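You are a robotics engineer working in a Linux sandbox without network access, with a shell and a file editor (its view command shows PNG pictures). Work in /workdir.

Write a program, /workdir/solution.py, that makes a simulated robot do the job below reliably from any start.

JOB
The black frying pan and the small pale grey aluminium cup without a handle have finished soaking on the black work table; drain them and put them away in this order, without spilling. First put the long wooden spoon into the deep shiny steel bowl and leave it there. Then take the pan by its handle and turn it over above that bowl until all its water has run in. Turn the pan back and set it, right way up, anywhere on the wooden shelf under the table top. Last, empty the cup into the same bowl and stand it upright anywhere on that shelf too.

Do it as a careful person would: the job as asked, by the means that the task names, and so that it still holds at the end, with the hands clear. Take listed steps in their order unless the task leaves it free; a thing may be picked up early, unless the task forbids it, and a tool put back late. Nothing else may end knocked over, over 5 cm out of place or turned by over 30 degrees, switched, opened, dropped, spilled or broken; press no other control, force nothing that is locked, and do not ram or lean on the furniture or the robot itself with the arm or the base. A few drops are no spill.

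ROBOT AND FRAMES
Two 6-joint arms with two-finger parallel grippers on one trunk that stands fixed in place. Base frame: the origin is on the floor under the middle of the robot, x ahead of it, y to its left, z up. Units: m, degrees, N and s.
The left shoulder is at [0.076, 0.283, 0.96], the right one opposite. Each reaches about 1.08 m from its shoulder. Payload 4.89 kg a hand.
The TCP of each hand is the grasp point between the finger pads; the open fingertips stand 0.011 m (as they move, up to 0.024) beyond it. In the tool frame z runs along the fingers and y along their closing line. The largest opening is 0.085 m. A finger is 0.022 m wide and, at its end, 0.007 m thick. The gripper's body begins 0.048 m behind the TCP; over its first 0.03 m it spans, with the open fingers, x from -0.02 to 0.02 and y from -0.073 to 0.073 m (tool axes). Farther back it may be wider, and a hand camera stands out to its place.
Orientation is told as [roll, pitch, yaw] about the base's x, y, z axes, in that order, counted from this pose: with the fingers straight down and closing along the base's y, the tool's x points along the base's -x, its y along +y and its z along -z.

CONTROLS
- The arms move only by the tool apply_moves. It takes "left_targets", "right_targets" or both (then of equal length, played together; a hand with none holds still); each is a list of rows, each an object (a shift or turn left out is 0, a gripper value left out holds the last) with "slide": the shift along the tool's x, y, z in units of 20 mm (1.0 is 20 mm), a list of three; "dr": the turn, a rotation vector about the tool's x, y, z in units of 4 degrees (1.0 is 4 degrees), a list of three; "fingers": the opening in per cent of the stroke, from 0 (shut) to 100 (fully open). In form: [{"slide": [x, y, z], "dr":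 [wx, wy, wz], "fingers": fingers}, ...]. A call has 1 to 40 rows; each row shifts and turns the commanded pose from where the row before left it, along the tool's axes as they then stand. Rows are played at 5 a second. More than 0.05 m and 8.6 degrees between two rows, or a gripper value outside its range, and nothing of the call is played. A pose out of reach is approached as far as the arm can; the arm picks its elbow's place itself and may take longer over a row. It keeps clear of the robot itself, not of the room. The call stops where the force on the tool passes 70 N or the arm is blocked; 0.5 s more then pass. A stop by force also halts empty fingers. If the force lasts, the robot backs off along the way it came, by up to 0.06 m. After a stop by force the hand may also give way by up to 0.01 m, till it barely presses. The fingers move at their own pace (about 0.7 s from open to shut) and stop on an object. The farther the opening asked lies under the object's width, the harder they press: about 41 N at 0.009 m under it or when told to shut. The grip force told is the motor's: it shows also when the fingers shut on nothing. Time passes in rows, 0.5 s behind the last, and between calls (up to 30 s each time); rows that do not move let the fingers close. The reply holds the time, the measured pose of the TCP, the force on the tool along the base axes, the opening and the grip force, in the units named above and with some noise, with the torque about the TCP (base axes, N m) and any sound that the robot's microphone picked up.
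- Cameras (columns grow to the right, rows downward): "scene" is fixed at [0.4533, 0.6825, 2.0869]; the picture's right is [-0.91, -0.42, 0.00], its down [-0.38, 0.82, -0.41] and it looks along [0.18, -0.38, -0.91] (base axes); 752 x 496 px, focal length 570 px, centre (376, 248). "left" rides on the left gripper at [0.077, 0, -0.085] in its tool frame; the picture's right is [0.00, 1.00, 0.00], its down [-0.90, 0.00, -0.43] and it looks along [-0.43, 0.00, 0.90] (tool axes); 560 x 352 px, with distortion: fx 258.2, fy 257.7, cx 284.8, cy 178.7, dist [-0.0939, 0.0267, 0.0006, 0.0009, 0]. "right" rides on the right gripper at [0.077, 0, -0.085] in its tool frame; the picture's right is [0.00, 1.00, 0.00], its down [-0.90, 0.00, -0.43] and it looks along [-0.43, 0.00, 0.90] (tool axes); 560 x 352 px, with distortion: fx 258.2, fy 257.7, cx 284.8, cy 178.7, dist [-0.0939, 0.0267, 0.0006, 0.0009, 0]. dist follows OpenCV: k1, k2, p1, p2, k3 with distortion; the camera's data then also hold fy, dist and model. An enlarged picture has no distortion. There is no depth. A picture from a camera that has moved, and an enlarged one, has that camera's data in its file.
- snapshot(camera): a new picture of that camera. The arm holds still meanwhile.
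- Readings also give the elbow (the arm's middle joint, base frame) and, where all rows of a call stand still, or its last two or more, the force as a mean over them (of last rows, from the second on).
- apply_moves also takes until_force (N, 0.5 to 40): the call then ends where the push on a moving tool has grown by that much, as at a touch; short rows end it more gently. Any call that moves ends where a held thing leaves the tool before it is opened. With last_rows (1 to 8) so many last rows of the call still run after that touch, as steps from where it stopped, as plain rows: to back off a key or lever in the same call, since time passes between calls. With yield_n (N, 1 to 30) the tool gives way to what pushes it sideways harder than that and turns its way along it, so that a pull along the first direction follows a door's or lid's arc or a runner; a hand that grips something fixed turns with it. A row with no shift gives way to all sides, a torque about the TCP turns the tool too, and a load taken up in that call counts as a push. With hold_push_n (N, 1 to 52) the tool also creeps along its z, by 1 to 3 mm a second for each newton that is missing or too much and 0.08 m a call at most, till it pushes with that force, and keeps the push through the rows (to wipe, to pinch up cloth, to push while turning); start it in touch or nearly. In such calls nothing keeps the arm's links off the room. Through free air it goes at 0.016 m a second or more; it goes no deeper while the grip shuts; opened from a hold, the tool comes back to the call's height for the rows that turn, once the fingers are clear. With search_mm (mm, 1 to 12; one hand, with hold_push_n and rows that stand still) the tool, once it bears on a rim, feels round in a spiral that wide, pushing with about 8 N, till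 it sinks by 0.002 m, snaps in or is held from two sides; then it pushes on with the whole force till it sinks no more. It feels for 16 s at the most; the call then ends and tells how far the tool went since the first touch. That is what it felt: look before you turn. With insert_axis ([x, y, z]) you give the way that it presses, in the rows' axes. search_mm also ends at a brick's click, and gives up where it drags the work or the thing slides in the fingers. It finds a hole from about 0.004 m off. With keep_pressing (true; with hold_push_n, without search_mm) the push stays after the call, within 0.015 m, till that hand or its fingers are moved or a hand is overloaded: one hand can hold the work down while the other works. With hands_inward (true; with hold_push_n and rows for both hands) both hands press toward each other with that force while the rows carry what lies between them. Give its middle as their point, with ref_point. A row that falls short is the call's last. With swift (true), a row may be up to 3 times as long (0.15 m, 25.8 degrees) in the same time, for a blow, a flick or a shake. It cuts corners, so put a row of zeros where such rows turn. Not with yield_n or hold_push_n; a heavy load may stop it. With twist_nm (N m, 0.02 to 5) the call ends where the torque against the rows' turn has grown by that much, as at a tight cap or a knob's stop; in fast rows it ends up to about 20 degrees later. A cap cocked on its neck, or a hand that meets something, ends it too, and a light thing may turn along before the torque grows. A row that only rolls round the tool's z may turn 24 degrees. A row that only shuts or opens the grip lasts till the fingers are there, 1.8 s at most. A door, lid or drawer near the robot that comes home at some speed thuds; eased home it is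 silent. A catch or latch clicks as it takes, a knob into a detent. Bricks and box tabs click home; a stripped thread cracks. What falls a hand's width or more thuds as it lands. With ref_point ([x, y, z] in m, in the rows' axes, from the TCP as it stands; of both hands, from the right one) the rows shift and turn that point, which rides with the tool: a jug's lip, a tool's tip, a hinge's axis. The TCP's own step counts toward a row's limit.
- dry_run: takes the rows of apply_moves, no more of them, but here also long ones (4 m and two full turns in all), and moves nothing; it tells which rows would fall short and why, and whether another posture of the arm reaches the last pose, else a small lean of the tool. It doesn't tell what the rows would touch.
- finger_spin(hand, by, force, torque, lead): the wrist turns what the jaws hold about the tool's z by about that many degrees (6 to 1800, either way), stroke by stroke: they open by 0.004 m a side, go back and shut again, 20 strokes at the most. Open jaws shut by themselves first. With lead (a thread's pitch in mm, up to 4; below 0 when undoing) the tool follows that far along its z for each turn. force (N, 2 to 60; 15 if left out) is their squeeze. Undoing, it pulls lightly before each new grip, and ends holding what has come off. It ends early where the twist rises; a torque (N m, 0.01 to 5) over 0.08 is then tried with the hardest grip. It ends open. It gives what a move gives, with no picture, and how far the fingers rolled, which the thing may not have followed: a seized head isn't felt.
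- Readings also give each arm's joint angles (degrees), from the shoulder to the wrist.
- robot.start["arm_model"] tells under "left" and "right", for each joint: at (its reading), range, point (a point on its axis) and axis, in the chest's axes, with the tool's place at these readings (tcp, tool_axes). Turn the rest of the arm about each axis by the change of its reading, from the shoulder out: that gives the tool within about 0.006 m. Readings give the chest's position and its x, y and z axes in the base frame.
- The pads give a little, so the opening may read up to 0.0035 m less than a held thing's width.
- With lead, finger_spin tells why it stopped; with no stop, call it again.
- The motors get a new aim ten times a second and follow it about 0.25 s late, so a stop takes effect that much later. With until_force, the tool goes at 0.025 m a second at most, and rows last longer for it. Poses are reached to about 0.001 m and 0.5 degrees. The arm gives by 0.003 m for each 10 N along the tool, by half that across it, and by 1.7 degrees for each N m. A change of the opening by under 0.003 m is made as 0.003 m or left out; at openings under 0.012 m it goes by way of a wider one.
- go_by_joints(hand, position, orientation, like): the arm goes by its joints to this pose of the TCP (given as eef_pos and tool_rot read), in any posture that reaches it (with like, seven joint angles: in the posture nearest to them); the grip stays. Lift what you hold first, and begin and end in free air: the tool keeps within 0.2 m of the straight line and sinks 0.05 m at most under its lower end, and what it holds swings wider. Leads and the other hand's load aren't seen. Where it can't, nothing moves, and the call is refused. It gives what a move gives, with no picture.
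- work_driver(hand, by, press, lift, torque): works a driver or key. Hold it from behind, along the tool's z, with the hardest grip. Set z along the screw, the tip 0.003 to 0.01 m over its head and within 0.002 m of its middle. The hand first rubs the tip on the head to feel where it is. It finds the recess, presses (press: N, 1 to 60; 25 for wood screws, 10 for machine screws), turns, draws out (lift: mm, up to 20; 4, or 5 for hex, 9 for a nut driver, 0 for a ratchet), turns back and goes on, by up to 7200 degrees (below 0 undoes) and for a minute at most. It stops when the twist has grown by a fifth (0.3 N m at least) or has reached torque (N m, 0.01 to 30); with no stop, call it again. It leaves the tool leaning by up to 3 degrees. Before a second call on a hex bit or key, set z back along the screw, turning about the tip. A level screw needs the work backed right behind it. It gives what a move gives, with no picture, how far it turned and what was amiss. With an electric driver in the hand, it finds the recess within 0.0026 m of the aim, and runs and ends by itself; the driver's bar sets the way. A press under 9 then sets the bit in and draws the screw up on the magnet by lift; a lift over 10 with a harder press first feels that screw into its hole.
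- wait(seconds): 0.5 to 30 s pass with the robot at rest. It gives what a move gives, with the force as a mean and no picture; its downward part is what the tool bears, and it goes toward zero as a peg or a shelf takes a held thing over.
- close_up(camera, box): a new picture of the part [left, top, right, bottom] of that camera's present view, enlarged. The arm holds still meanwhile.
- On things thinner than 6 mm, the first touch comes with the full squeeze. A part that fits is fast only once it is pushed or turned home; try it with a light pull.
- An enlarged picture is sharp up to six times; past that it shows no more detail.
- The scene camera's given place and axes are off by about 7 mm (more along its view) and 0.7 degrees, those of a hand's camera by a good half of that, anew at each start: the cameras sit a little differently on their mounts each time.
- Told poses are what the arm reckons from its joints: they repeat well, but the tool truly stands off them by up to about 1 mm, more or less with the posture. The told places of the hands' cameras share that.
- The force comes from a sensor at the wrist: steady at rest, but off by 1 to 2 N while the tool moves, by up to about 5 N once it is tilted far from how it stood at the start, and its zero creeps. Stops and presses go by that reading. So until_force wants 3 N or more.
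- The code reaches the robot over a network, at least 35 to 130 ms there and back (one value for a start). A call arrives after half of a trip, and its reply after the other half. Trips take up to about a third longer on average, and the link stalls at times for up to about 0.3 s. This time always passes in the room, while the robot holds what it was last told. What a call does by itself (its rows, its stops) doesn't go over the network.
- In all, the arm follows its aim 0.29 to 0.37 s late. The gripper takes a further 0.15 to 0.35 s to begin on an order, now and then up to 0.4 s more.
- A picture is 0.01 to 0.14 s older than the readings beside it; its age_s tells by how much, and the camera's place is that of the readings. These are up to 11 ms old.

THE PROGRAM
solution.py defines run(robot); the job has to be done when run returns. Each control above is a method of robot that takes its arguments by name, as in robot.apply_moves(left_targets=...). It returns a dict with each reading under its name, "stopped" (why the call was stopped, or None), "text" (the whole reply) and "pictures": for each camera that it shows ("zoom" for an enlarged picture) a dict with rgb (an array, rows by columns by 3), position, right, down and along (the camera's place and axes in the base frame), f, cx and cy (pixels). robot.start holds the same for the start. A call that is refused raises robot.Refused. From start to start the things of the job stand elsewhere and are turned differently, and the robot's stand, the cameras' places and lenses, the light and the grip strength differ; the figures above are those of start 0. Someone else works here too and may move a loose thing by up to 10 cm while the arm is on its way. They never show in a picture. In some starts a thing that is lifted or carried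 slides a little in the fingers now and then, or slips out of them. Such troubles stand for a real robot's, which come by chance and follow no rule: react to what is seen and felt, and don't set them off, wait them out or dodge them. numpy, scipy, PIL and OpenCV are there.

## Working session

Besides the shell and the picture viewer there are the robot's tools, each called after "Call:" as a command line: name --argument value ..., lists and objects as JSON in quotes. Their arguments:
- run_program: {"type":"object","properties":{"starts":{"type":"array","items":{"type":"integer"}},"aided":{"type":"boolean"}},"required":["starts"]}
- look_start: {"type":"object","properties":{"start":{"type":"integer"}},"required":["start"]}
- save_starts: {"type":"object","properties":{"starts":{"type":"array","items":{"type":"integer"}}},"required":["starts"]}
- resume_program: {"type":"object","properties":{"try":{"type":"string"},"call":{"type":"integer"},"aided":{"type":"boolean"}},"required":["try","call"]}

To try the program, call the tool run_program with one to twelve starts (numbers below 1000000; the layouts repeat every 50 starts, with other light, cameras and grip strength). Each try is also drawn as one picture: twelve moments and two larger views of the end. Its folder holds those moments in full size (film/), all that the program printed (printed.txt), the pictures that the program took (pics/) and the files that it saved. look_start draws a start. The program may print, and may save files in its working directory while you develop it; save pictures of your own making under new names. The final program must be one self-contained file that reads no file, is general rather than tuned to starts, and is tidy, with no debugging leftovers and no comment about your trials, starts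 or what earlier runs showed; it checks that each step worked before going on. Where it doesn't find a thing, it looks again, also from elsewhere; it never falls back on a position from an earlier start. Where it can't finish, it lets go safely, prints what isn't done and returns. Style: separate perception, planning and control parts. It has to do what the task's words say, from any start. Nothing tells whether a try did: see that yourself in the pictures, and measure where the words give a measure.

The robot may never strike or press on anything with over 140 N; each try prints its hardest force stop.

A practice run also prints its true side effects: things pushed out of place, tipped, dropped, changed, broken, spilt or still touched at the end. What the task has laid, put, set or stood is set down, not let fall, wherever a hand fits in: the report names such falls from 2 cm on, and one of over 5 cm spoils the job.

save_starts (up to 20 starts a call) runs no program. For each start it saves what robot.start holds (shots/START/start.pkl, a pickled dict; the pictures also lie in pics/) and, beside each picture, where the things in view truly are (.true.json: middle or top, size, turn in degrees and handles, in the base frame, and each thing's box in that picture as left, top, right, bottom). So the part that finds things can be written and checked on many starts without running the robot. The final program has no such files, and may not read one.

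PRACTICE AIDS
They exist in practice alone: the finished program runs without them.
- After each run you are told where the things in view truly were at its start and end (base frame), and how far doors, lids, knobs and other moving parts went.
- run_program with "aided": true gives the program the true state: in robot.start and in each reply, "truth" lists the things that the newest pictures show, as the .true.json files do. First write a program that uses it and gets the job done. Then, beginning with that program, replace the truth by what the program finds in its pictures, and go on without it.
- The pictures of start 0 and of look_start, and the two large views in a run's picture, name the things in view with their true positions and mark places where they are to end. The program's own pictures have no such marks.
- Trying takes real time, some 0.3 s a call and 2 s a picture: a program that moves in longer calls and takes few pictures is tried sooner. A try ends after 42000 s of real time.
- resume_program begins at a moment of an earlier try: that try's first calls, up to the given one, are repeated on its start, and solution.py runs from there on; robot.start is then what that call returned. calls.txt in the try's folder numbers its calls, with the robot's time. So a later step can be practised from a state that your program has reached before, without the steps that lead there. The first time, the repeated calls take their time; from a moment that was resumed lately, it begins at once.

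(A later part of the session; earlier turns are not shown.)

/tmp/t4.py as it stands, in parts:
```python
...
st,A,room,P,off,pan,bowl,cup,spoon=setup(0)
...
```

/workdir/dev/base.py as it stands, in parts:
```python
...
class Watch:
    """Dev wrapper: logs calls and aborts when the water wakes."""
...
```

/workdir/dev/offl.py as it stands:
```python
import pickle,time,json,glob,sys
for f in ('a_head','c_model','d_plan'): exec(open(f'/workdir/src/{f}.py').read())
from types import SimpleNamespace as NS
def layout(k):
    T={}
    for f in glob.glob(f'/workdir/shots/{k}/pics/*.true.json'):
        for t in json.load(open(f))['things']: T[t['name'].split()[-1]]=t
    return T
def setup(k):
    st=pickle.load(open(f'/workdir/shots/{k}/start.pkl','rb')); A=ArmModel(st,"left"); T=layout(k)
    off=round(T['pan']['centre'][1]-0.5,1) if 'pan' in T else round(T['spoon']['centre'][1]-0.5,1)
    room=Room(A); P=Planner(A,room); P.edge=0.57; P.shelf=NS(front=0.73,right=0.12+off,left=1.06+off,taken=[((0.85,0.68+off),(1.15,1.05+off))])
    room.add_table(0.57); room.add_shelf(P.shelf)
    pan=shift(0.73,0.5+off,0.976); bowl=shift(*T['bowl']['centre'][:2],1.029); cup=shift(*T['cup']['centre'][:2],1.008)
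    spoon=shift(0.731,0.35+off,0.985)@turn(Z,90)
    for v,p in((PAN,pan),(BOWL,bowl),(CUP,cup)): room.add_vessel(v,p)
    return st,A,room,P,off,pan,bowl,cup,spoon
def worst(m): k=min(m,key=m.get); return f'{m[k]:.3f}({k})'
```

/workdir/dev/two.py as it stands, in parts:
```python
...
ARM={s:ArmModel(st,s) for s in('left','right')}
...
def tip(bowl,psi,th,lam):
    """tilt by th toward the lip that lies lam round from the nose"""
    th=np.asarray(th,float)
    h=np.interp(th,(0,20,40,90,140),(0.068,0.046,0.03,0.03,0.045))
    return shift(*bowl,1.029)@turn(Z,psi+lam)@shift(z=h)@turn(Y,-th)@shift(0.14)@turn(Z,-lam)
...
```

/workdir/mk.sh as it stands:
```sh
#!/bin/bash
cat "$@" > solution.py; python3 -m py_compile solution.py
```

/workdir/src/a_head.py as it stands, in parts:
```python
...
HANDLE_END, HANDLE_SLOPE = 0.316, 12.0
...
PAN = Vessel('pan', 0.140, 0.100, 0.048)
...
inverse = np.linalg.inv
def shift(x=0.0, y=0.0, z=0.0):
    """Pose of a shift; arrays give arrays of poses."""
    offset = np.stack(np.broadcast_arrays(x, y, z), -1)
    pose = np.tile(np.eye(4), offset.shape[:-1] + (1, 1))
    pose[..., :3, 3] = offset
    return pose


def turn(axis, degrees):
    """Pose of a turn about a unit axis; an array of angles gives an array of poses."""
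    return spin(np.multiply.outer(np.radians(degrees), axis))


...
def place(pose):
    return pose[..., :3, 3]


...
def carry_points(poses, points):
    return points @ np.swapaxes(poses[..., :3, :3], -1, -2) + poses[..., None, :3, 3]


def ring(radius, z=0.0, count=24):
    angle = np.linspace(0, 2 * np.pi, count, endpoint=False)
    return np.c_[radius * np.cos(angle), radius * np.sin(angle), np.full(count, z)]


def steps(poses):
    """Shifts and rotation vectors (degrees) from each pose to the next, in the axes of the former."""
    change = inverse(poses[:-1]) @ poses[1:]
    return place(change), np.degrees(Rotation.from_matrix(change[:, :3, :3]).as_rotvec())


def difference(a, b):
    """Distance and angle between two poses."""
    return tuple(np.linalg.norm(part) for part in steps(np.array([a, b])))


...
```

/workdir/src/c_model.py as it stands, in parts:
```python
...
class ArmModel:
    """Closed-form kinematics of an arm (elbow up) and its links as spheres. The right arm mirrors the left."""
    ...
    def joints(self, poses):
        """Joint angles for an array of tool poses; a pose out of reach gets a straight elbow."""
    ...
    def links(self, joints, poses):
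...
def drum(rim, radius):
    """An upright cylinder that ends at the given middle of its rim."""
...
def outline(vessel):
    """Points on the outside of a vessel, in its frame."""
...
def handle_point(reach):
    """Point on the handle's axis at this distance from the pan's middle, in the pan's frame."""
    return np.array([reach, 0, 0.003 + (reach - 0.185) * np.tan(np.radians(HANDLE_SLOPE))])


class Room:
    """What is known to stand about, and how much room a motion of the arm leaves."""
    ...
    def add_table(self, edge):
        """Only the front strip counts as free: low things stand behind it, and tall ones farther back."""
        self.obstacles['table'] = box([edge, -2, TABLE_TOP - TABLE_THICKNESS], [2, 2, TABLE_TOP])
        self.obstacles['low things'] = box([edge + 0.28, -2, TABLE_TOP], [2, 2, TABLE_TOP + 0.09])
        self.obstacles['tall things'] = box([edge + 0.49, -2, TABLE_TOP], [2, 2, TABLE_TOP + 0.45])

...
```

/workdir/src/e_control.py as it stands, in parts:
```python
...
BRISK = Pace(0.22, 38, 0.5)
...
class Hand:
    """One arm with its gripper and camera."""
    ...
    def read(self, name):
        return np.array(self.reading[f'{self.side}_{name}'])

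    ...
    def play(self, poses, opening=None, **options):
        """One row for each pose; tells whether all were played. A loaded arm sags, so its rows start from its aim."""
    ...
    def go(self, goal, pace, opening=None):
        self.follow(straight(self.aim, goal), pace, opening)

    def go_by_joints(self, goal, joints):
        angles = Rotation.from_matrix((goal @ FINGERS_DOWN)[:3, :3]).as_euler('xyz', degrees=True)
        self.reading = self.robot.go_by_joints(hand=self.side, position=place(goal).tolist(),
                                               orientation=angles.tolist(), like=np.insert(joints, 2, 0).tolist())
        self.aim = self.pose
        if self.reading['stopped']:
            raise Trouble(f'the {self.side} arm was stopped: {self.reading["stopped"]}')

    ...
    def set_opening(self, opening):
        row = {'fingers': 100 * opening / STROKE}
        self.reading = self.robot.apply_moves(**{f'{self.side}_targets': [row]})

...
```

```bash
cd /workdir; cat > dev/x5.py <<'E'
class View:
    def __init__(s,p): s.p=p
def hgrip(reach,alpha,cam,rho=0,depth=0.005):
    handle=shift(*handle_point(reach))@turn(Y,-HANDLE_SLOPE)
    return handle@turn(X,rho)@turn(Z,alpha)@turn(Y,-90)@turn(Z,-90*cam)@shift(z=-depth)
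def rows_of(poses):
    a,b=steps(np.array(poses)); return [{'slide':(x/0.02).tolist(),'dr':(y/4).tolist()} for x,y in zip(a,b)]
def run(robot):
    w=Watch(robot); L=Hand(w,'left'); R=Hand(w,'right'); A=ArmModel(w.start,'left'); B=ArmModel(w.start,'right')
    pan=shift(0.68,0.45,1.2)@turn(Z,235)
    for al,cam in((-50,1),(-70,-1),(-38,1)):
        g=pan@hgrip(0.17,al,cam); print('left',al,cam,A.joints(g[None]),'camera in pan',place(inverse(pan)@g@shift(0.077,0,-0.085)))
        try: L.go_by_joints(g,A.joints(g[None])[0])
        except Exception as e: print(e); continue
        L.set_opening(0.02); print(L.read('joint angles'))
        for ar,cr,rho in((0,1,90),(0,1,0),(45,1,0)):
            h=pan@hgrip(0.3,ar,cr,rho); pre=h@shift(z=-0.12); print(' right',ar,cr,rho,B.joints(h[None]))
            try: R.go_by_joints(pre,B.joints(pre[None])[0])
            except Exception as e: print(e); continue
            R.set_opening(0.04)
            rep=w.dry_run(right_targets=rows_of([pre@shift(z=0.01*k) for k in range(0,19)])); print('  ',rep['text'][:500])
            R.play([pre@shift(z=0.01*k) for k in range(1,13)]); print('   reached',difference(R.pose,h),R.reading['stopped'],R.read('wrist_force'),R.reading['text'][:200] if difference(R.pose,h)[0]>0.004 else '')
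            if (ar,rho)==(0,90): w.snapshot(camera='scene')
            R.go(pre@shift(z=-0.03),BRISK)
E
./mk.sh src/a_head.py src/c_model.py src/d_plan.py src/e_control.py dev/base.py dev/x5.py
```

```text
(no output)
```

Call:
run_program --starts '[0]' --aided true

```text
start 0: the program ran to its end; ended at 120 s after 54 calls; force stops 0; side effects: none; picture: runs/017_start0/film.png
truly, at the start (base frame, m): wooden spoon middle [0.731, 0.5, 0.984], turned -90.0 degrees; deep steel bowl middle [0.679, 0.142, 0.978], turned 111.0 degrees; frying pan middle [0.818, 0.5, 0.971], turned 0.0 degrees; aluminium cup middle [0.671, -0.114, 0.968], turned -49.0 degrees
truly, at the end (base frame, m): wooden spoon middle [0.731, 0.5, 0.984], turned -90.0 degrees; deep steel bowl middle [0.679, 0.142, 0.978], turned 111.0 degrees; frying pan middle [0.818, 0.5, 0.971], turned 0.0 degrees; aluminium cup middle [0.671, -0.114, 0.968], turned -49.0 degrees; tea glass middle [0.88, 0.06, 0.969], turned -90.0 degrees
left -50 1 [[ -1.287  -5.472 134.988 211.825  93.064 -80.338]] camera in pan [ 0.169 -0.118 -0.   ]
[ -1.4 -13.9   0.  109.9  -1.7 -92.8  99.6]
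 right 0 1 90 [[ 39.289  19.161  98.236 194.946  74.641  -3.347]]
   every row is in reach
   reached (np.float64(0.00046250234756072147), np.float64(0.8868831031900137)) None [-1.2 -1.2  0. ] 
 right 0 1 0 [[ 39.289  19.161  98.236 194.946  74.641  86.653]]
   every row is in reach
   reached (np.float64(0.00041730667129980594), np.float64(0.14142134726241967)) None [-1.7 -1.3  0.5] 
 right 45 1 0 [[ 25.525  28.238  85.423 173.619  17.077  69.613]]
   every row is in reach
   reached (np.float64(0.0011721819182745593), np.float64(0.23528664743650637)) None [-2.7 -1.2  2.9] 
left -70 -1 [[-19.008  -5.701 138.283 217.643  55.688  98.507]] camera in pan [ 0.271 -0.058  0.021]
[-19.1 -17.1   0.  114.3   2.2 -55.4 -81.3]
 right 0 1 90 [[ 39.289  19.161  98.236 194.946  74.641  -3.347]]
   every row is in reach
   reached (np.float64(0.0014603421808198334), np.float64(0.9552405195154349)) None [-1.7 -1.   0.6] 
 right 0 1 0 [[ 39.289  19.161  98.236 194.946  74.641  86.653]]
   every row is in reach
   reached (np.float64(0.0005036649687961583), np.float64(0.24487766449524942)) None [-1.9 -1.1  0.3] 
 right 45 1 0 [[ 25.525  28.238  85.423 173.619  17.077  69.613]]
   every row is in reach
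   reached (np.float64(0.0004704541904088021), np.float64(0.3467589726467479)) None [-3.2 -0.3  3.1] 
left -38 1 [[  8.362  -1.934 130.229 207.932 114.39  -78.226]] camera in pan [ 0.193 -0.116  0.005]
[   8.3   -8.2    0.   104.3   -4.4 -114.3  101.9]
 right 0 1 90 [[ 39.289  19.161  98.236 194.946  74.641  -3.347]]
   every row is in reach
   reached (np.float64(0.0014897957520926448), np.float64(1.220043209074372)) None [-2.3 -3.2  1.1] 
 right 0 1 0 [[ 39.289  19.161  98.236 194.946  74.641  86.653]]
   right hand would fall short: row 17, 18 (row 17: the arm would meet the other arm; short by 0.005 m and 0.0 degrees; no clear posture reaches the last pose from here; it does with the tool turned by [-7.0, 8.0, 10.0] degrees about the base axes)
   reached (np.float64(0.0005863734740794598), np.float64(3.9557486133448124e-14)) None [-1.4 -1.  -0.3] 
 right 45 1 0 [[ 25.525  28.238  85.423 173.619  17.077  69.613]]
   every row is in reach
   reached (np.float64(0.0002789907981186432), np.float64(0.09123954964244647)) None [-2.5 -0.7  2.5]
```

```bash
cd /workdir; cat >> dev/two.py <<'E'
GR=[((0,s*0.017,z),0.012) for s in(1,-1) for z in(0.008,-0.012,-0.032)]+[((0,s*0.04,-0.055),0.02) for s in(1,-1)]+[((0,s*0.042,-0.085),0.018) for s in(1,-1)]+[((0.08,0,-0.097),0.02),((-0.042,0,-0.102),0.022)]+[((0,0,z),0.04) for z in(-0.105,-0.14,-0.175,-0.21,-0.245,-0.28,-0.3)]
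GP=np.array([g[0] for g in GR]); GRAD=np.array([g[1] for g in GR])
def wrapq(A,q): mid=A.limits.mean(1); return (q-mid+180)%360-180+mid
def gaps(a,ra,b,rb): return (np.linalg.norm(a[:,:,None]-b[:,None],axis=-1)-ra[:,None]-rb).min((1,2))
def arm_eval(A,poses,obst):
    q=wrapq(A,A.joints(poses)); m=np.minimum(q-A.limits[:,0],A.limits[:,1]-q); m[:,2]=np.minimum(m[:,2],q[:,2]-12)
    m=np.minimum(m.min(1),90-np.abs(np.abs(q[:,4])-90)-10)*0.002
    l=A.links(q,poses); l['hand']=(carry_points(poses,GP),GRAD)
    for a,b in (('hand','fore'),('hand','upper'),('hand','base'),('wrist','upper'),('wrist','base')): m=np.minimum(m,gaps(*l[a],*l[b]))
    pts=np.concatenate([l[n][0] for n in('upper','fore','wrist','hand')],1); rad=np.concatenate([l[n][1] for n in('upper','fore','wrist','hand')])
    for o in obst: m=np.minimum(m,(o(pts)-rad).min(1))
    keep=np.r_[0:14:2,14:24:2,24:32,44:len(rad)]
    return q,m,np.concatenate([pts[:,keep],l['base'][0]],1).astype(np.float32),np.r_[rad[keep],l['base'][1]].astype(np.float32)
def pan_gap(G):
    p=carry_points(G,GP); o=np.vstack([ring(0.14,0,90),ring(0.12,-0.024,90)]); d=(np.linalg.norm(p[:,None]-o,axis=-1).min(1)-GRAD)[6:].min()
    h=np.array([handle_point(r) for r in np.linspace(0.15,0.31,30)]); return d,(np.linalg.norm(p[10:,None]-h,axis=-1).min(1)-GRAD[10:]-0.012).min()
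def usage(P,GL,GRt,rl=0.17,rf=0.297,F=20.5):
    g=-P[:,2,:3]; ax=turn(Y,-HANDLE_SLOPE)[:3,0]; t=np.cross(ax,GL[:3,1]); W=8.8
    help_=0.033*F*abs(t@GRt[:3,1])+0.1
    lat=np.maximum(W*(rf-0.028)*np.abs(g@t)-help_,0.0)/(rf-rl)
    return np.hypot(lat,W*(g@ax)/2)/(0.8*F)
E
cat > /tmp/t6.py <<'E'
exec(open('/workdir/dev/two.py').read())
from multiprocessing import Pool
PS=np.arange(170,301,10.); LA=np.arange(-90,91,15.); TH=np.arange(0,136,15.)
bowls=[(0.65,0.23),(0.71,0.12),(0.81,0.22)]
room=Room(None); room.add_table(0.57)
LG=[(al,cam,fl) for al in(-40,-55,-70,-90) for cam in(1,-1) for fl in(0,1)]
RG=[(al,cam,rho,fl) for al,rho in((-60,0),(-30,0),(0,0),(30,0),(60,0),(90,0),(0,90),(25,90),(-20,90),(0,45),(0,-45)) for cam in(1,-1) for fl in(0,1)]
LG=[g for g in LG if pan_gap(hgrip(0.17,*g[:2]))[0]>0.002 and pan_gap(hgrip(0.17,*g[:2]))[1]>-0.008]; print(LG)
def work(b):
    P=np.concatenate([tip(b,ps,TH,la) for ps in PS for la in LA]); sh=(len(PS),len(LA),len(TH))
    obst=list(room.obstacles.values())+[drum(np.r_[b,1.029],0.085)]
    pm=room.obstacles['tall things'](carry_points(P,outline(PAN))).min(1)
    EL={};ER={}
    for g in LG: ARM['left'].flipped=g[2]; EL[g]=arm_eval(ARM['left'],P@hgrip(0.17,*g[:2]),obst)
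    for g in RG: ARM['right'].flipped=g[3]; ER[g]=arm_eval(ARM['right'],P@hgrip(0.297,*g[:3]),obst)
    out={}
    for gl in LG:
      for gr in RG:
        A,B=hgrip(0.17,*gl[:2]),hgrip(0.297,*gr[:3])
        if gaps(carry_points(A,GP)[None],GRAD,carry_points(B,GP)[None],GRAD)[0]<0.004: continue
        ok=(EL[gl][1]>0.01)&(ER[gr][1]>0.01)&(pm>0.01); i=np.flatnonzero(ok)
        if len(i)<10: continue
        ok[i]=gaps(EL[gl][2][i],EL[gl][3],ER[gr][2][i],ER[gr][3])>0.015
        u=np.where(ok,usage(P,A,B),9).reshape(sh); q=np.c_[EL[gl][0],ER[gr][0]].reshape(sh+(12,))
        c=u[:,:,0]; best_=[]
        for k in range(1,len(TH)):
            n=np.full(c.shape,9.)
            cp=np.pad(c,1,constant_values=9); qp=np.pad(q[:,:,k-1],((1,1),(1,1),(0,0)))
            for di in range(3):
              for dj in range(3):
                s=(slice(di,di+sh[0]),slice(dj,dj+sh[1])); n=np.minimum(n,np.where(np.abs(qp[s]-q[:,:,k]).max(-1)<50,cp[s],9))
            c=np.maximum(n,u[:,:,k]); j=np.unravel_index(c.argmin(),c.shape); best_.append((c.min(),PS[j[0]],LA[j[1]]))
        out[gl,gr]=best_
    return out
with Pool(2) as p: res=p.map(work,bowls)
pickle.dump(res,open('/tmp/res6.pkl','wb'))
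for k,name in((4,75),(7,120),(8,135)):
    print('theta',name)
    rows=[(max(r[key][k][0] for r in res),key) for key in res[0] if all(key in r for r in res)]
    for u,key in sorted(rows)[:22]:
        if u<9: print(f'{u:.2f}',key,[tuple(np.round(r[key][k],2).tolist()) for r in res])
E
time python3 /tmp/t6.py
```

```text
[(-40, 1, 0), (-40, 1, 1), (-55, 1, 0), (-55, 1, 1), (-55, -1, 0), (-55, -1, 1), (-70, 1, 0), (-70, 1, 1), (-70, -1, 0), (-70, -1, 1), (-90, -1, 0), (-90, -1, 1)]
theta 75
0.45 ((-70, -1, 0), (0, -1, 90, 0)) [(0.45, 200.0, -45.0), (0.29, 170.0, -30.0), (0.45, 200.0, -45.0)]
0.45 ((-70, -1, 0), (0, 1, 90, 0)) [(0.45, 200.0, -45.0), (0.29, 170.0, -30.0), (0.45, 200.0, -45.0)]
0.45 ((-90, -1, 0), (-20, 1, 90, 0)) [(0.29, 210.0, -30.0), (0.29, 190.0, -30.0), (0.45, 200.0, -45.0)]
0.45 ((-90, -1, 0), (0, -1, 90, 0)) [(0.45, 200.0, -45.0), (0.29, 180.0, -30.0), (0.45, 200.0, -45.0)]
0.45 ((-90, -1, 0), (0, 1, 90, 0)) [(0.45, 200.0, -45.0), (0.29, 180.0, -30.0), (0.45, 200.0, -45.0)]
0.45 ((-70, -1, 0), (-20, 1, 90, 0)) [(0.29, 190.0, -30.0), (0.29, 190.0, -30.0), (0.45, 200.0, -45.0)]
0.45 ((-55, 1, 0), (0, -1, 90, 0)) [(0.45, 200.0, -45.0), (0.29, 170.0, -30.0), (0.45, 200.0, -45.0)]
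0.45 ((-55, 1, 0), (0, 1, 90, 0)) [(0.45, 200.0, -45.0), (0.29, 170.0, -30.0), (0.45, 200.0, -45.0)]
0.45 ((-70, 1, 0), (-20, 1, 90, 0)) [(0.29, 190.0, -30.0), (0.29, 190.0, -30.0), (0.45, 200.0, -45.0)]
0.45 ((-70, 1, 0), (0, -1, 90, 0)) [(0.45, 200.0, -45.0), (0.29, 170.0, -30.0), (0.45, 200.0, -45.0)]
0.45 ((-70, 1, 0), (0, 1, 90, 0)) [(0.45, 200.0, -45.0), (0.29, 170.0, -30.0), (0.45, 200.0, -45.0)]
0.45 ((-55, 1, 0), (-20, 1, 90, 0)) [(0.29, 190.0, -30.0), (0.29, 190.0, -30.0), (0.45, 200.0, -45.0)]
0.45 ((-55, 1, 0), (25, -1, 90, 0)) [(0.45, 200.0, -45.0), (0.45, 180.0, -45.0), (0.45, 180.0, -45.0)]
0.45 ((-55, 1, 0), (25, 1, 90, 0)) [(0.45, 200.0, -45.0), (0.45, 200.0, -45.0), (0.45, 180.0, -45.0)]
0.45 ((-55, 1, 1), (0, -1, 90, 0)) [(0.45, 250.0, 45.0), (0.45, 230.0, 45.0), (0.45, 250.0, 45.0)]
0.45 ((-55, 1, 1), (0, 1, 90, 0)) [(0.45, 250.0, 45.0), (0.45, 230.0, 45.0), (0.45, 250.0, 45.0)]
0.45 ((-55, 1, 1), (25, -1, 90, 0)) [(0.45, 250.0, 45.0), (0.45, 230.0, 45.0), (0.45, 250.0, 45.0)]
0.45 ((-55, 1, 1), (25, 1, 90, 0)) [(0.45, 250.0, 45.0), (0.45, 230.0, 45.0), (0.45, 250.0, 45.0)]
0.45 ((-70, 1, 0), (25, -1, 90, 0)) [(0.45, 200.0, -45.0), (0.45, 180.0, -45.0), (0.45, 250.0, 45.0)]
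0.45 ((-70, 1, 0), (25, 1, 90, 0)) [(0.45, 200.0, -45.0), (0.45, 200.0, -45.0), (0.45, 250.0, 45.0)]
0.45 ((-70, 1, 1), (0, -1, 90, 0)) [(0.45, 230.0, 45.0), (0.29, 260.0, 30.0), (0.45, 230.0, 45.0)]
0.45 ((-70, 1, 1), (0, 1, 90, 0)) [(0.45, 230.0, 45.0), (0.29, 260.0, 30.0), (0.45, 230.0, 45.0)]
theta 120
0.47 ((-55, 1, 0), (0, -1, 90, 0)) [(0.47, 260.0, 45.0), (0.47, 250.0, 45.0), (0.47, 260.0, 45.0)]
0.47 ((-55, 1, 0), (0, 1, 90, 0)) [(0.47, 260.0, 45.0), (0.47, 250.0, 45.0), (0.47, 260.0, 45.0)]
0.47 ((-70, -1, 1), (0, -1, 90, 0)) [(0.47, 260.0, 45.0), (0.47, 250.0, 45.0), (0.47, 260.0, 45.0)]
0.47 ((-70, -1, 1), (0, 1, 90, 0)) [(0.47, 260.0, 45.0), (0.47, 250.0, 45.0), (0.47, 260.0, 45.0)]
0.47 ((-70, -1, 1), (25, -1, 90, 0)) [(0.47, 290.0, 45.0), (0.47, 280.0, 45.0), (0.47, 280.0, 45.0)]
0.47 ((-70, -1, 1), (25, 1, 90, 0)) [(0.47, 290.0, 45.0), (0.47, 280.0, 45.0), (0.47, 280.0, 45.0)]
0.47 ((-70, 1, 1), (0, -1, 90, 0)) [(0.47, 260.0, 45.0), (0.47, 260.0, 45.0), (0.47, 270.0, 45.0)]
0.47 ((-70, 1, 1), (0, 1, 90, 0)) [(0.47, 260.0, 45.0), (0.47, 260.0, 45.0), (0.47, 270.0, 45.0)]
0.47 ((-70, 1, 1), (25, -1, 90, 0)) [(0.47, 290.0, 45.0), (0.47, 280.0, 45.0), (0.47, 280.0, 45.0)]
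0.47 ((-70, 1, 1), (25, 1, 90, 0)) [(0.47, 290.0, 45.0), (0.47, 280.0, 45.0), (0.47, 280.0, 45.0)]
0.47 ((-55, 1, 0), (-20, 1, 90, 0)) [(0.47, 260.0, 45.0), (0.47, 240.0, 45.0), (0.47, 260.0, 45.0)]
0.47 ((-90, -1, 1), (-20, 1, 90, 0)) [(0.47, 260.0, 45.0), (0.47, 240.0, 45.0), (0.47, 260.0, 45.0)]
0.47 ((-90, -1, 1), (0, -1, 90, 0)) [(0.47, 260.0, 45.0), (0.45, 280.0, 30.0), (0.47, 260.0, 45.0)]
0.47 ((-90, -1, 1), (0, 1, 90, 0)) [(0.47, 260.0, 45.0), (0.45, 280.0, 30.0), (0.47, 260.0, 45.0)]
0.47 ((-90, -1, 1), (25, -1, 90, 0)) [(0.47, 290.0, 45.0), (0.45, 290.0, 30.0), (0.47, 290.0, 45.0)]
0.47 ((-90, -1, 1), (25, 1, 90, 0)) [(0.47, 290.0, 45.0), (0.45, 290.0, 30.0), (0.47, 290.0, 45.0)]
0.47 ((-70, -1, 1), (-20, 1, 90, 0)) [(0.47, 260.0, 45.0), (0.47, 240.0, 45.0), (0.47, 260.0, 45.0)]
0.47 ((-70, 1, 1), (-20, 1, 90, 0)) [(0.47, 260.0, 45.0), (0.47, 260.0, 45.0), (0.47, 270.0, 45.0)]
0.56 ((-90, -1, 1), (0, 1, -45, 0)) [(0.56, 260.0, 45.0), (0.53, 280.0, 30.0), (0.56, 260.0, 45.0)]
0.56 ((-70, -1, 1), (0, -1, -45, 0)) [(0.56, 260.0, 45.0), (0.56, 250.0, 45.0), (0.56, 260.0, 45.0)]
0.56 ((-70, -1, 1), (0, -1, 45, 0)) [(0.56, 260.0, 45.0), (0.56, 250.0, 45.0), (0.56, 260.0, 45.0)]
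0.56 ((-70, -1, 1), (0, 1, -45, 0)) [(0.56, 260.0, 45.0), (0.56, 250.0, 45.0), (0.56, 260.0, 45.0)]
theta 135
0.47 ((-70, -1, 1), (0, -1, 90, 0)) [(0.47, 290.0, 60.0), (0.47, 280.0, 45.0), (0.47, 280.0, 60.0)]
0.47 ((-70, -1, 1), (0, 1, 90, 0)) [(0.47, 290.0, 60.0), (0.47, 280.0, 45.0), (0.47, 280.0, 60.0)]
0.47 ((-70, 1, 1), (0, -1, 90, 0)) [(0.47, 290.0, 60.0), (0.47, 280.0, 45.0), (0.47, 280.0, 60.0)]
0.47 ((-70, 1, 1), (0, 1, 90, 0)) [(0.47, 290.0, 60.0), (0.47, 280.0, 45.0), (0.47, 280.0, 60.0)]
0.47 ((-90, -1, 1), (-20, 1, 90, 0)) [(0.47, 290.0, 30.0), (0.47, 250.0, 45.0), (0.47, 260.0, 60.0)]
0.47 ((-70, -1, 1), (-20, 1, 90, 0)) [(0.47, 270.0, 45.0), (0.47, 260.0, 45.0), (0.47, 270.0, 45.0)]
0.47 ((-70, 1, 1), (-20, 1, 90, 0)) [(0.47, 270.0, 45.0), (0.47, 260.0, 45.0), (0.47, 270.0, 45.0)]
0.49 ((-70, -1, 1), (25, -1, 90, 0)) [(0.49, 290.0, 60.0), (0.47, 300.0, 45.0), (0.47, 290.0, 60.0)]
0.49 ((-70, -1, 1), (25, 1, 90, 0)) [(0.49, 290.0, 60.0), (0.47, 300.0, 45.0), (0.47, 290.0, 60.0)]
0.49 ((-70, 1, 1), (25, -1, 90, 0)) [(0.49, 290.0, 60.0), (0.47, 300.0, 45.0), (0.47, 290.0, 60.0)]
0.49 ((-70, 1, 1), (25, 1, 90, 0)) [(0.49, 290.0, 60.0), (0.47, 300.0, 45.0), (0.47, 290.0, 60.0)]
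0.56 ((-70, -1, 1), (0, -1, 45, 0)) [(0.56, 290.0, 60.0), (0.56, 280.0, 45.0), (0.56, 280.0, 60.0)]
0.56 ((-70, -1, 1), (0, 1, -45, 0)) [(0.56, 290.0, 60.0), (0.56, 280.0, 45.0), (0.56, 280.0, 60.0)]
0.56 ((-70, 1, 1), (0, -1, 45, 0)) [(0.56, 290.0, 60.0), (0.56, 280.0, 45.0), (0.56, 280.0, 60.0)]
0.56 ((-70, 1, 1), (0, 1, -45, 0)) [(0.56, 290.0, 60.0), (0.56, 280.0, 45.0), (0.56, 280.0, 60.0)]
0.56 ((-70, 1, 1), (0, 1, 45, 0)) [(0.56, 290.0, 60.0), (0.56, 280.0, 45.0), (0.56, 280.0, 60.0)]
0.56 ((-70, -1, 1), (0, 1, 45, 0)) [(0.56, 290.0, 60.0), (0.56, 280.0, 45.0), (0.56, 280.0, 60.0)]
0.59 ((-70, -1, 1), (-20, -1, 90, 0)) [(0.47, 270.0, 45.0), (0.47, 260.0, 45.0), (0.59, 230.0, 75.0)]
0.63 ((-55, 1, 1), (0, -1, 90, 0)) [(0.63, 240.0, 75.0), (0.63, 230.0, 75.0), (0.63, 240.0, 75.0)]
0.63 ((-55, 1, 1), (0, 1, 90, 0)) [(0.63, 240.0, 75.0), (0.63, 230.0, 75.0), (0.63, 240.0, 75.0)]
0.63 ((-55, 1, 1), (25, -1, 90, 0)) [(0.63, 300.0, 60.0), (0.63, 280.0, 60.0), (0.63, 250.0, 75.0)]
0.63 ((-55, 1, 1), (25, 1, 90, 0)) [(0.63, 300.0, 60.0), (0.63, 280.0, 60.0), (0.63, 250.0, 75.0)]
real	0m17.950s
user	0m26.108s
sys	0m0.928s
```

```bash
cd /workdir; ls; ls src dev runs | head -100; wc -l src/* dev/*.py; cat mk.sh
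```

```text
__pycache__
cam.py
dev
devlib.py
mk.sh
mont.py
pics
runs
shots
solution.py
src
start0
tab.py
v
dev:
base.py
e1.py
e2.py
e3.py
e4.py
e5.py
e6.py
e7.py
e8.py
e9.py
kin.py
lib0.py
offl.py
plan0.py
two.py
x1.py
x2.py
x3.py
x4.py
x5.py

runs:
002_start1
004_start0
005_start0
006_start0
007_start0
008_start0
009_start0
010_start0
011_start0
012_start12
012_start21
012_start32
012_start33
012_start36
012_start4
013_start0
013_start100
013_start150
013_start200
013_start50
014_start150
015_start150
016_start0
016_start100
016_start150
016_start200
016_start50
017_start0

src:
a_head.py
c_model.py
d_plan.py
e_control.py
  132 src/a_head.py
  197 src/c_model.py
  181 src/d_plan.py
  120 src/e_control.py
   32 dev/base.py
   15 dev/e1.py
   35 dev/e2.py
   27 dev/e3.py
   15 dev/e4.py
   11 dev/e5.py
   19 dev/e6.py
    7 dev/e7.py
   25 dev/e8.py
   14 dev/e9.py
   58 dev/kin.py
   51 dev/lib0.py
   18 dev/offl.py
   51 dev/plan0.py
   42 dev/two.py
   45 dev/x1.py
   18 dev/x2.py
   37 dev/x3.py
   69 dev/x4.py
   24 dev/x5.py
 1243 total
#!/bin/bash
cat "$@" > solution.py; python3 -m py_compile solution.py
```

```bash
cd /workdir; cat src/a_head.py src/c_model.py
```

```text
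"""Put the spoon into the bowl, drain the pan and the cup into it and stand both on the shelf.

The left arm does the work; the right hand only holds its camera over the table.
Parts: geometry, perception, planning, control, and the job that joins them.
Poses are 4 x 4 matrices in the base frame; lengths are in m and angles in degrees.
"""
from dataclasses import dataclass
from itertools import product

import cv2
import numpy as np
from scipy.interpolate import BSpline
from scipy.ndimage import gaussian_filter1d, map_coordinates
from scipy.optimize import least_squares
from scipy.spatial.transform import Rotation

# Measures of the furniture and of the things. A vessel's frame lies in the middle of its rim, z up,
# the pan's x along its handle. The spoon's frame lies at the tip of its head, x along its shaft.
TABLE_TOP, TABLE_THICKNESS, SHELF_TOP = 0.928, 0.04, 0.425
SPOON_LENGTH, SPOON_RADIUS = 0.299, 0.006
HANDLE_END, HANDLE_SLOPE = 0.316, 12.0


@dataclass(frozen=True)
class Vessel:
    name: str
    radius: float
    foot_radius: float
    height: float


PAN = Vessel('pan', 0.140, 0.100, 0.048)
BOWL = Vessel('bowl', 0.085, 0.035, 0.101)
CUP = Vessel('cup', 0.041, 0.020, 0.080)


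class Trouble(Exception):
    """A step that can't be done."""


# ================================================================================================
# Geometry
# ================================================================================================
X, Y, Z = np.eye(3)
FINGERS_DOWN = np.diag([-1.0, 1.0, -1.0, 1.0])
inverse = np.linalg.inv


def shift(x=0.0, y=0.0, z=0.0):
    """Pose of a shift; arrays give arrays of poses."""
    offset = np.stack(np.broadcast_arrays(x, y, z), -1)
    pose = np.tile(np.eye(4), offset.shape[:-1] + (1, 1))
    pose[..., :3, 3] = offset
    return pose


def turn(axis, degrees):
    """Pose of a turn about a unit axis; an array of angles gives an array of poses."""
    return spin(np.multiply.outer(np.radians(degrees), axis))


def spin(rotation_vector):
    pose = np.tile(np.eye(4), np.shape(rotation_vector)[:-1] + (1, 1))
    pose[..., :3, :3] = Rotation.from_rotvec(rotation_vector).as_matrix()
    return pose


def place(pose):
    return pose[..., :3, 3]


def heading(pose):
    return np.degrees(np.arctan2(pose[..., 1, 0], pose[..., 0, 0]))


def moved(pose, offset):
    """The pose shifted along the base axes."""
    return shift(*offset) @ pose


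def carry_points(poses, points):
    return points @ np.swapaxes(poses[..., :3, :3], -1, -2) + poses[..., None, :3, 3]


def ring(radius, z=0.0, count=24):
    angle = np.linspace(0, 2 * np.pi, count, endpoint=False)
    return np.c_[radius * np.cos(angle), radius * np.sin(angle), np.full(count, z)]


def steps(poses):
    """Shifts and rotation vectors (degrees) from each pose to the next, in the axes of the former."""
    change = inverse(poses[:-1]) @ poses[1:]
    return place(change), np.degrees(Rotation.from_matrix(change[:, :3, :3]).as_rotvec())


def difference(a, b):
    """Distance and angle between two poses."""
    return tuple(np.linalg.norm(part) for part in steps(np.array([a, b])))


def straight(start, end):
    """Path from one pose to another. A path maps fractions from 0 to 1 to poses."""
    turn_by = Rotation.from_matrix(end[:3, :3] @ start[:3, :3].T).as_rotvec()

    def path(fractions):
        poses = spin(np.outer(fractions, turn_by)) @ start
        poses[:, :3, 3] = place(start) + np.outer(fractions, place(end) - place(start))
        return poses
    return path


def curve(corners):
    """Function of fractions that runs from the first row to the last and rounds the rows between."""
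    degree = min(2, len(corners) - 1)
    knots = np.r_[[0.0] * degree, np.linspace(0, 1, len(corners) - degree + 1), [1.0] * degree]
    return BSpline(knots, np.array(corners, float), degree)


def level_path(corners, grip):
    """Path of the tool that keeps a gripped thing level along corners of (x, y, z, heading)."""
    line = curve(corners)

    def path(fractions):
        x, y, z, angle = line(fractions).T
        return shift(x, y, z) @ turn(Z, angle) @ grip
    return path


def sampled(path, count=12):
    return path(np.linspace(0, 1, count))


# ================================================================================================
# Planning: the arm and the room
# ================================================================================================
def dot(a, b):
    return (a * b).sum(-1)


def beads(start, end, radius, count):
    """Spheres (middle, radius) that fill a link."""
    return [(start + (end - start) * k, radius) for k in np.linspace(0, 1, count)]


def sphere_gap(a, b):
    distance = np.linalg.norm(a[0][:, :, None] - b[0][:, None], axis=-1)
    return (distance - a[1][:, None] - b[1]).min()


class ArmModel:
    """Closed-form kinematics of an arm (elbow up) and its links as spheres. The right arm mirrors the left."""
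    JOINTS = [0, 1, 3, 4, 5, 6]

    def __init__(self, start, side):
        model = start['arm_model']['left']
        self.mirror = np.diag([1.0, 1.0 if side == 'left' else -1.0, 1.0, 1.0])
        self.flipped = False
        points = np.array(model['point'])[self.JOINTS]
        axes = np.array(model['axis'])[self.JOINTS]
        self.limits = np.array(model['range'])[self.JOINTS]
        self.base = points[0] + start['chest position']
        flat = points - np.outer((points - points[0]) @ axes[1], axes[1])
        self.upper, self.fore = np.linalg.norm(np.diff(flat[1:4], axis=0), axis=1)
        self.aside = (points[0] - points[4]) @ axes[1]
        self.wrist = (points[5] - points[4]) @ axes[4]
        self.hand = np.linalg.norm(points[4] + self.wrist * axes[4] - model['tcp'])

    def frames(self, joints):
        """The arm plane's normal, the elbow, the forearm's end in the wrist's plane, and the wrist's axis."""
        pan, lift, bend, pitch = np.radians(joints[:, :4]).T
        ahead = np.c_[np.cos(pan), -np.sin(pan), 0 * pan]

        def leaning(angle):
            return ahead * np.sin(angle)[:, None] + Z * np.cos(angle)[:, None]
        normal = np.cross(Z, ahead)
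        elbow = self.base + self.upper * leaning(lift)
        joint = elbow + self.fore * leaning(lift + bend) - self.aside * normal
        return normal, elbow, joint, leaning(lift + bend - pitch + np.pi / 2)

    def tool_poses(self, joints):
        normal, _, joint, axis = self.frames(joints)
        swing, roll = np.radians(joints[:, 4:5]), np.radians(joints[:, 5:6])
        along = -normal * np.cos(swing) - np.cross(axis, normal) * np.sin(swing)
        across = -axis * np.cos(roll) + np.cross(along, axis) * np.sin(roll)
        poses = shift(*(joint + self.wrist * axis + self.hand * along).T)
        poses[:, :3, :3] = np.stack([across, np.cross(along, across), along], -1)
        return self.mirror @ poses @ self.mirror

    def joints(self, poses):
        """Joint angles for an array of tool poses; a pose out of reach gets a straight elbow."""
        poses = self.mirror @ poses @ self.mirror
        along, across = poses[:, :3, 2], poses[:, :3, 0]
        reach = place(poses) - self.hand * along - self.base
        azimuth = np.arctan2(reach[:, 1], reach[:, 0])
        azimuth += np.arcsin(np.minimum(self.aside / np.hypot(reach[:, 0], reach[:, 1]), 1))
        ahead = np.c_[np.cos(azimuth), np.sin(azimuth), 0 * azimuth]
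        normal = np.cross(Z, ahead)
        swing = np.arccos(np.clip(-dot(along, normal), -0.999999, 0.999999)) * (-1 if self.flipped else 1)
        axis = np.cross(along, normal) / np.sin(swing)[:, None]
        out, up = dot(reach - self.wrist * axis, ahead), reach[:, 2] - self.wrist * axis[:, 2]
        cosine = (out ** 2 + up ** 2 - self.upper ** 2 - self.fore ** 2) / (2 * self.upper * self.fore)
        bend = np.arccos(np.clip(cosine, -1, 1))
        lift = np.arctan2(out, up) - np.arctan2(self.fore * np.sin(bend), self.upper + self.fore * np.cos(bend))
        pitch = lift + bend + np.pi / 2 - np.arctan2(dot(axis, ahead), axis[:, 2])
        roll = np.arctan2(dot(np.cross(axis, across), along), -dot(axis, across))
        joints = np.degrees(np.c_[-azimuth, lift, bend, pitch, swing, roll])
        middle = self.limits.mean(1)
        joints[0] = (joints[0] - middle + 180) % 360 - 180 + middle
        return np.degrees(np.unwrap(np.radians(joints), axis=0))

    def joint_path(self, *poses):
        """Path of the tool while the joints turn evenly; it rounds the poses between the ends."""
        line = curve([self.joints(pose[None])[0] for pose in poses])
        return lambda fractions: self.tool_poses(line(fractions))

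    def links(self, joints, poses):
        normal, elbow, joint, axis = (vectors @ self.mirror[:3, :3] for vectors in self.frames(joints))
        fore_end, centre = joint + self.aside * normal, joint + self.wrist * axis
        base = np.broadcast_to(self.base @ self.mirror[:3, :3], elbow.shape)

        def tool(*point):
            return carry_points(poses, np.array([point]))[:, 0]
        links = {
            'base': beads(base, base - 0.14 * Z, 0.07, 3),
            'upper': beads(base - 0.138 * normal, elbow - 0.138 * normal, 0.055, 9)
            + beads(elbow - 0.16 * normal, elbow + 0.01 * normal, 0.06, 5),
            'fore': beads(elbow, fore_end, 0.042, 10),
            'wrist': beads(fore_end + 0.02 * normal, joint, 0.042, 4) + beads(joint - 0.02 * axis, centre, 0.042, 4),
            'hand': beads(tool(0, 0, -self.hand - 0.02), tool(0, 0, -0.1), 0.042, 6)
            + beads(tool(0, -0.05, -0.066), tool(0, 0.05, -0.066), 0.022, 5) + [(tool(0.075, 0, -0.097), 0.035)],
        }
        return {name: (np.stack([s[0] for s in spheres], 1), np.array([s[1] for s in spheres]))
                for name, spheres in links.items()}


def box(low, high):
    """Obstacles are functions that give the distance of points from them."""
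    def distance(points):
        out = np.maximum(np.array(low) - points, points - np.array(high))
        return np.linalg.norm(np.maximum(out, 0), axis=-1) + np.minimum(out.max(-1), 0)
    return distance


def drum(rim, radius):
    """An upright cylinder that ends at the given middle of its rim."""
    def distance(points):
        out = np.stack([np.linalg.norm(points[..., :2] - rim[:2], axis=-1) - radius,
                        np.maximum(points[..., 2] - rim[2], rim[2] - 0.1 - points[..., 2])], -1)
        return np.linalg.norm(np.maximum(out, 0), axis=-1) + np.minimum(out.max(-1), 0)
    return distance


def rod(start, end, radius):
    def distance(points):
        part = np.clip((points - start) @ (end - start) / np.sum((end - start) ** 2), 0, 1)
        return np.linalg.norm(points - start - part[..., None] * (end - start), axis=-1) - radius
    return distance


def outline(vessel):
    """Points on the outside of a vessel, in its frame."""
    middle = (vessel.radius + vessel.foot_radius) / 2
    points = [ring(vessel.radius), ring(middle + 0.005, -vessel.height / 2), ring(vessel.foot_radius, -vessel.height),
              ring(vessel.foot_radius / 2, -vessel.height, 8)]
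    if vessel is PAN:
        points.append([handle_point(reach) for reach in np.linspace(0.17, HANDLE_END, 5)])
    return np.vstack(points)


def handle_point(reach):
    """Point on the handle's axis at this distance from the pan's middle, in the pan's frame."""
    return np.array([reach, 0, 0.003 + (reach - 0.185) * np.tan(np.radians(HANDLE_SLOPE))])


class Room:
    """What is known to stand about, and how much room a motion of the arm leaves."""
    METRES_PER_DEGREE = 0.002

    def __init__(self, arm):
        self.arm = arm
        self.obstacles = {'stand': box([-0.14, -0.52, 0.0], [0.15, 0.52, 0.8])}

    def add_table(self, edge):
        """Only the front strip counts as free: low things stand behind it, and tall ones farther back."""
        self.obstacles['table'] = box([edge, -2, TABLE_TOP - TABLE_THICKNESS], [2, 2, TABLE_TOP])
        self.obstacles['low things'] = box([edge + 0.28, -2, TABLE_TOP], [2, 2, TABLE_TOP + 0.09])
        self.obstacles['tall things'] = box([edge + 0.49, -2, TABLE_TOP], [2, 2, TABLE_TOP + 0.45])

    def add_shelf(self, shelf):
        self.obstacles['shelf'] = box([shelf.front, -2, 0], [2, 2, SHELF_TOP])
        self.obstacles['right leg'] = box([shelf.front - 0.08, -2, 0], [2, shelf.right, TABLE_TOP - 0.08])
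        self.obstacles['left leg'] = box([shelf.front - 0.08, shelf.left, 0], [2, 2, TABLE_TOP - 0.08])
        for number, (low, high) in enumerate(shelf.taken):
            self.obstacles[f'shelf thing {number}'] = box([*low, SHELF_TOP], [*high, SHELF_TOP + 0.15])

    def add_vessel(self, vessel, pose):
        body = drum(place(pose), vessel.radius)
        handle = rod(*carry_points(pose, np.array([handle_point(PAN.radius), handle_point(HANDLE_END)])), 0.015)
        self.obstacles[vessel.name] = (lambda p: np.minimum(body(p), handle(p))) if vessel is PAN else body

    def add_spoon(self, pose):
        self.obstacles['spoon'] = rod(place(pose), place(pose @ shift(SPOON_LENGTH)), SPOON_RADIUS)

    def margins(self, poses, load=None, ignore=(), load_ignores=()):
        """Room left by the joints, the links and the load (points in the tool's frame) along tool poses."""
        joints = self.arm.joints(poses)
        links = self.arm.links(joints, poses)
        to_limit = np.minimum(joints - self.arm.limits[:, 0], self.arm.limits[:, 1] - joints).min()
        to_singular = (90 - np.abs(np.abs(joints[:, 4]) - 90)).min() - 8
        result = {'joints': min(to_limit, to_singular) * self.METRES_PER_DEGREE}
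        for a, b in (('hand', 'fore'), ('hand', 'upper'), ('hand', 'base'), ('wrist', 'upper'), ('wrist', 'base')):
            result[f'{a}/{b}'] = sphere_gap(links[a], links[b])
        points, radii = (np.concatenate([links[name][k] for name in ('upper', 'fore', 'wrist', 'hand')], -1 - (k == 0))
                         for k in (0, 1))
        obstacles = {name: distance for name, distance in self.obstacles.items() if name not in ignore}
        for name, distance in obstacles.items():
            result[f'arm/{name}'] = (distance(points) - radii).min()
        if load is not None:
            points = carry_points(poses, load)
            for name in obstacles.keys() - set(load_ignores):
                result[f'load/{name}'] = obstacles[name](points).min()
            for name in ('base', 'upper', 'fore'):
                result[f'load/{name}'] = sphere_gap((points[:, ::3], np.zeros(len(load[::3]))), links[name])
        return result

    def margin(self, poses, load=None, ignore=(), load_ignores=()):
        return min(self.margins(poses, load, ignore, load_ignores).values())
```

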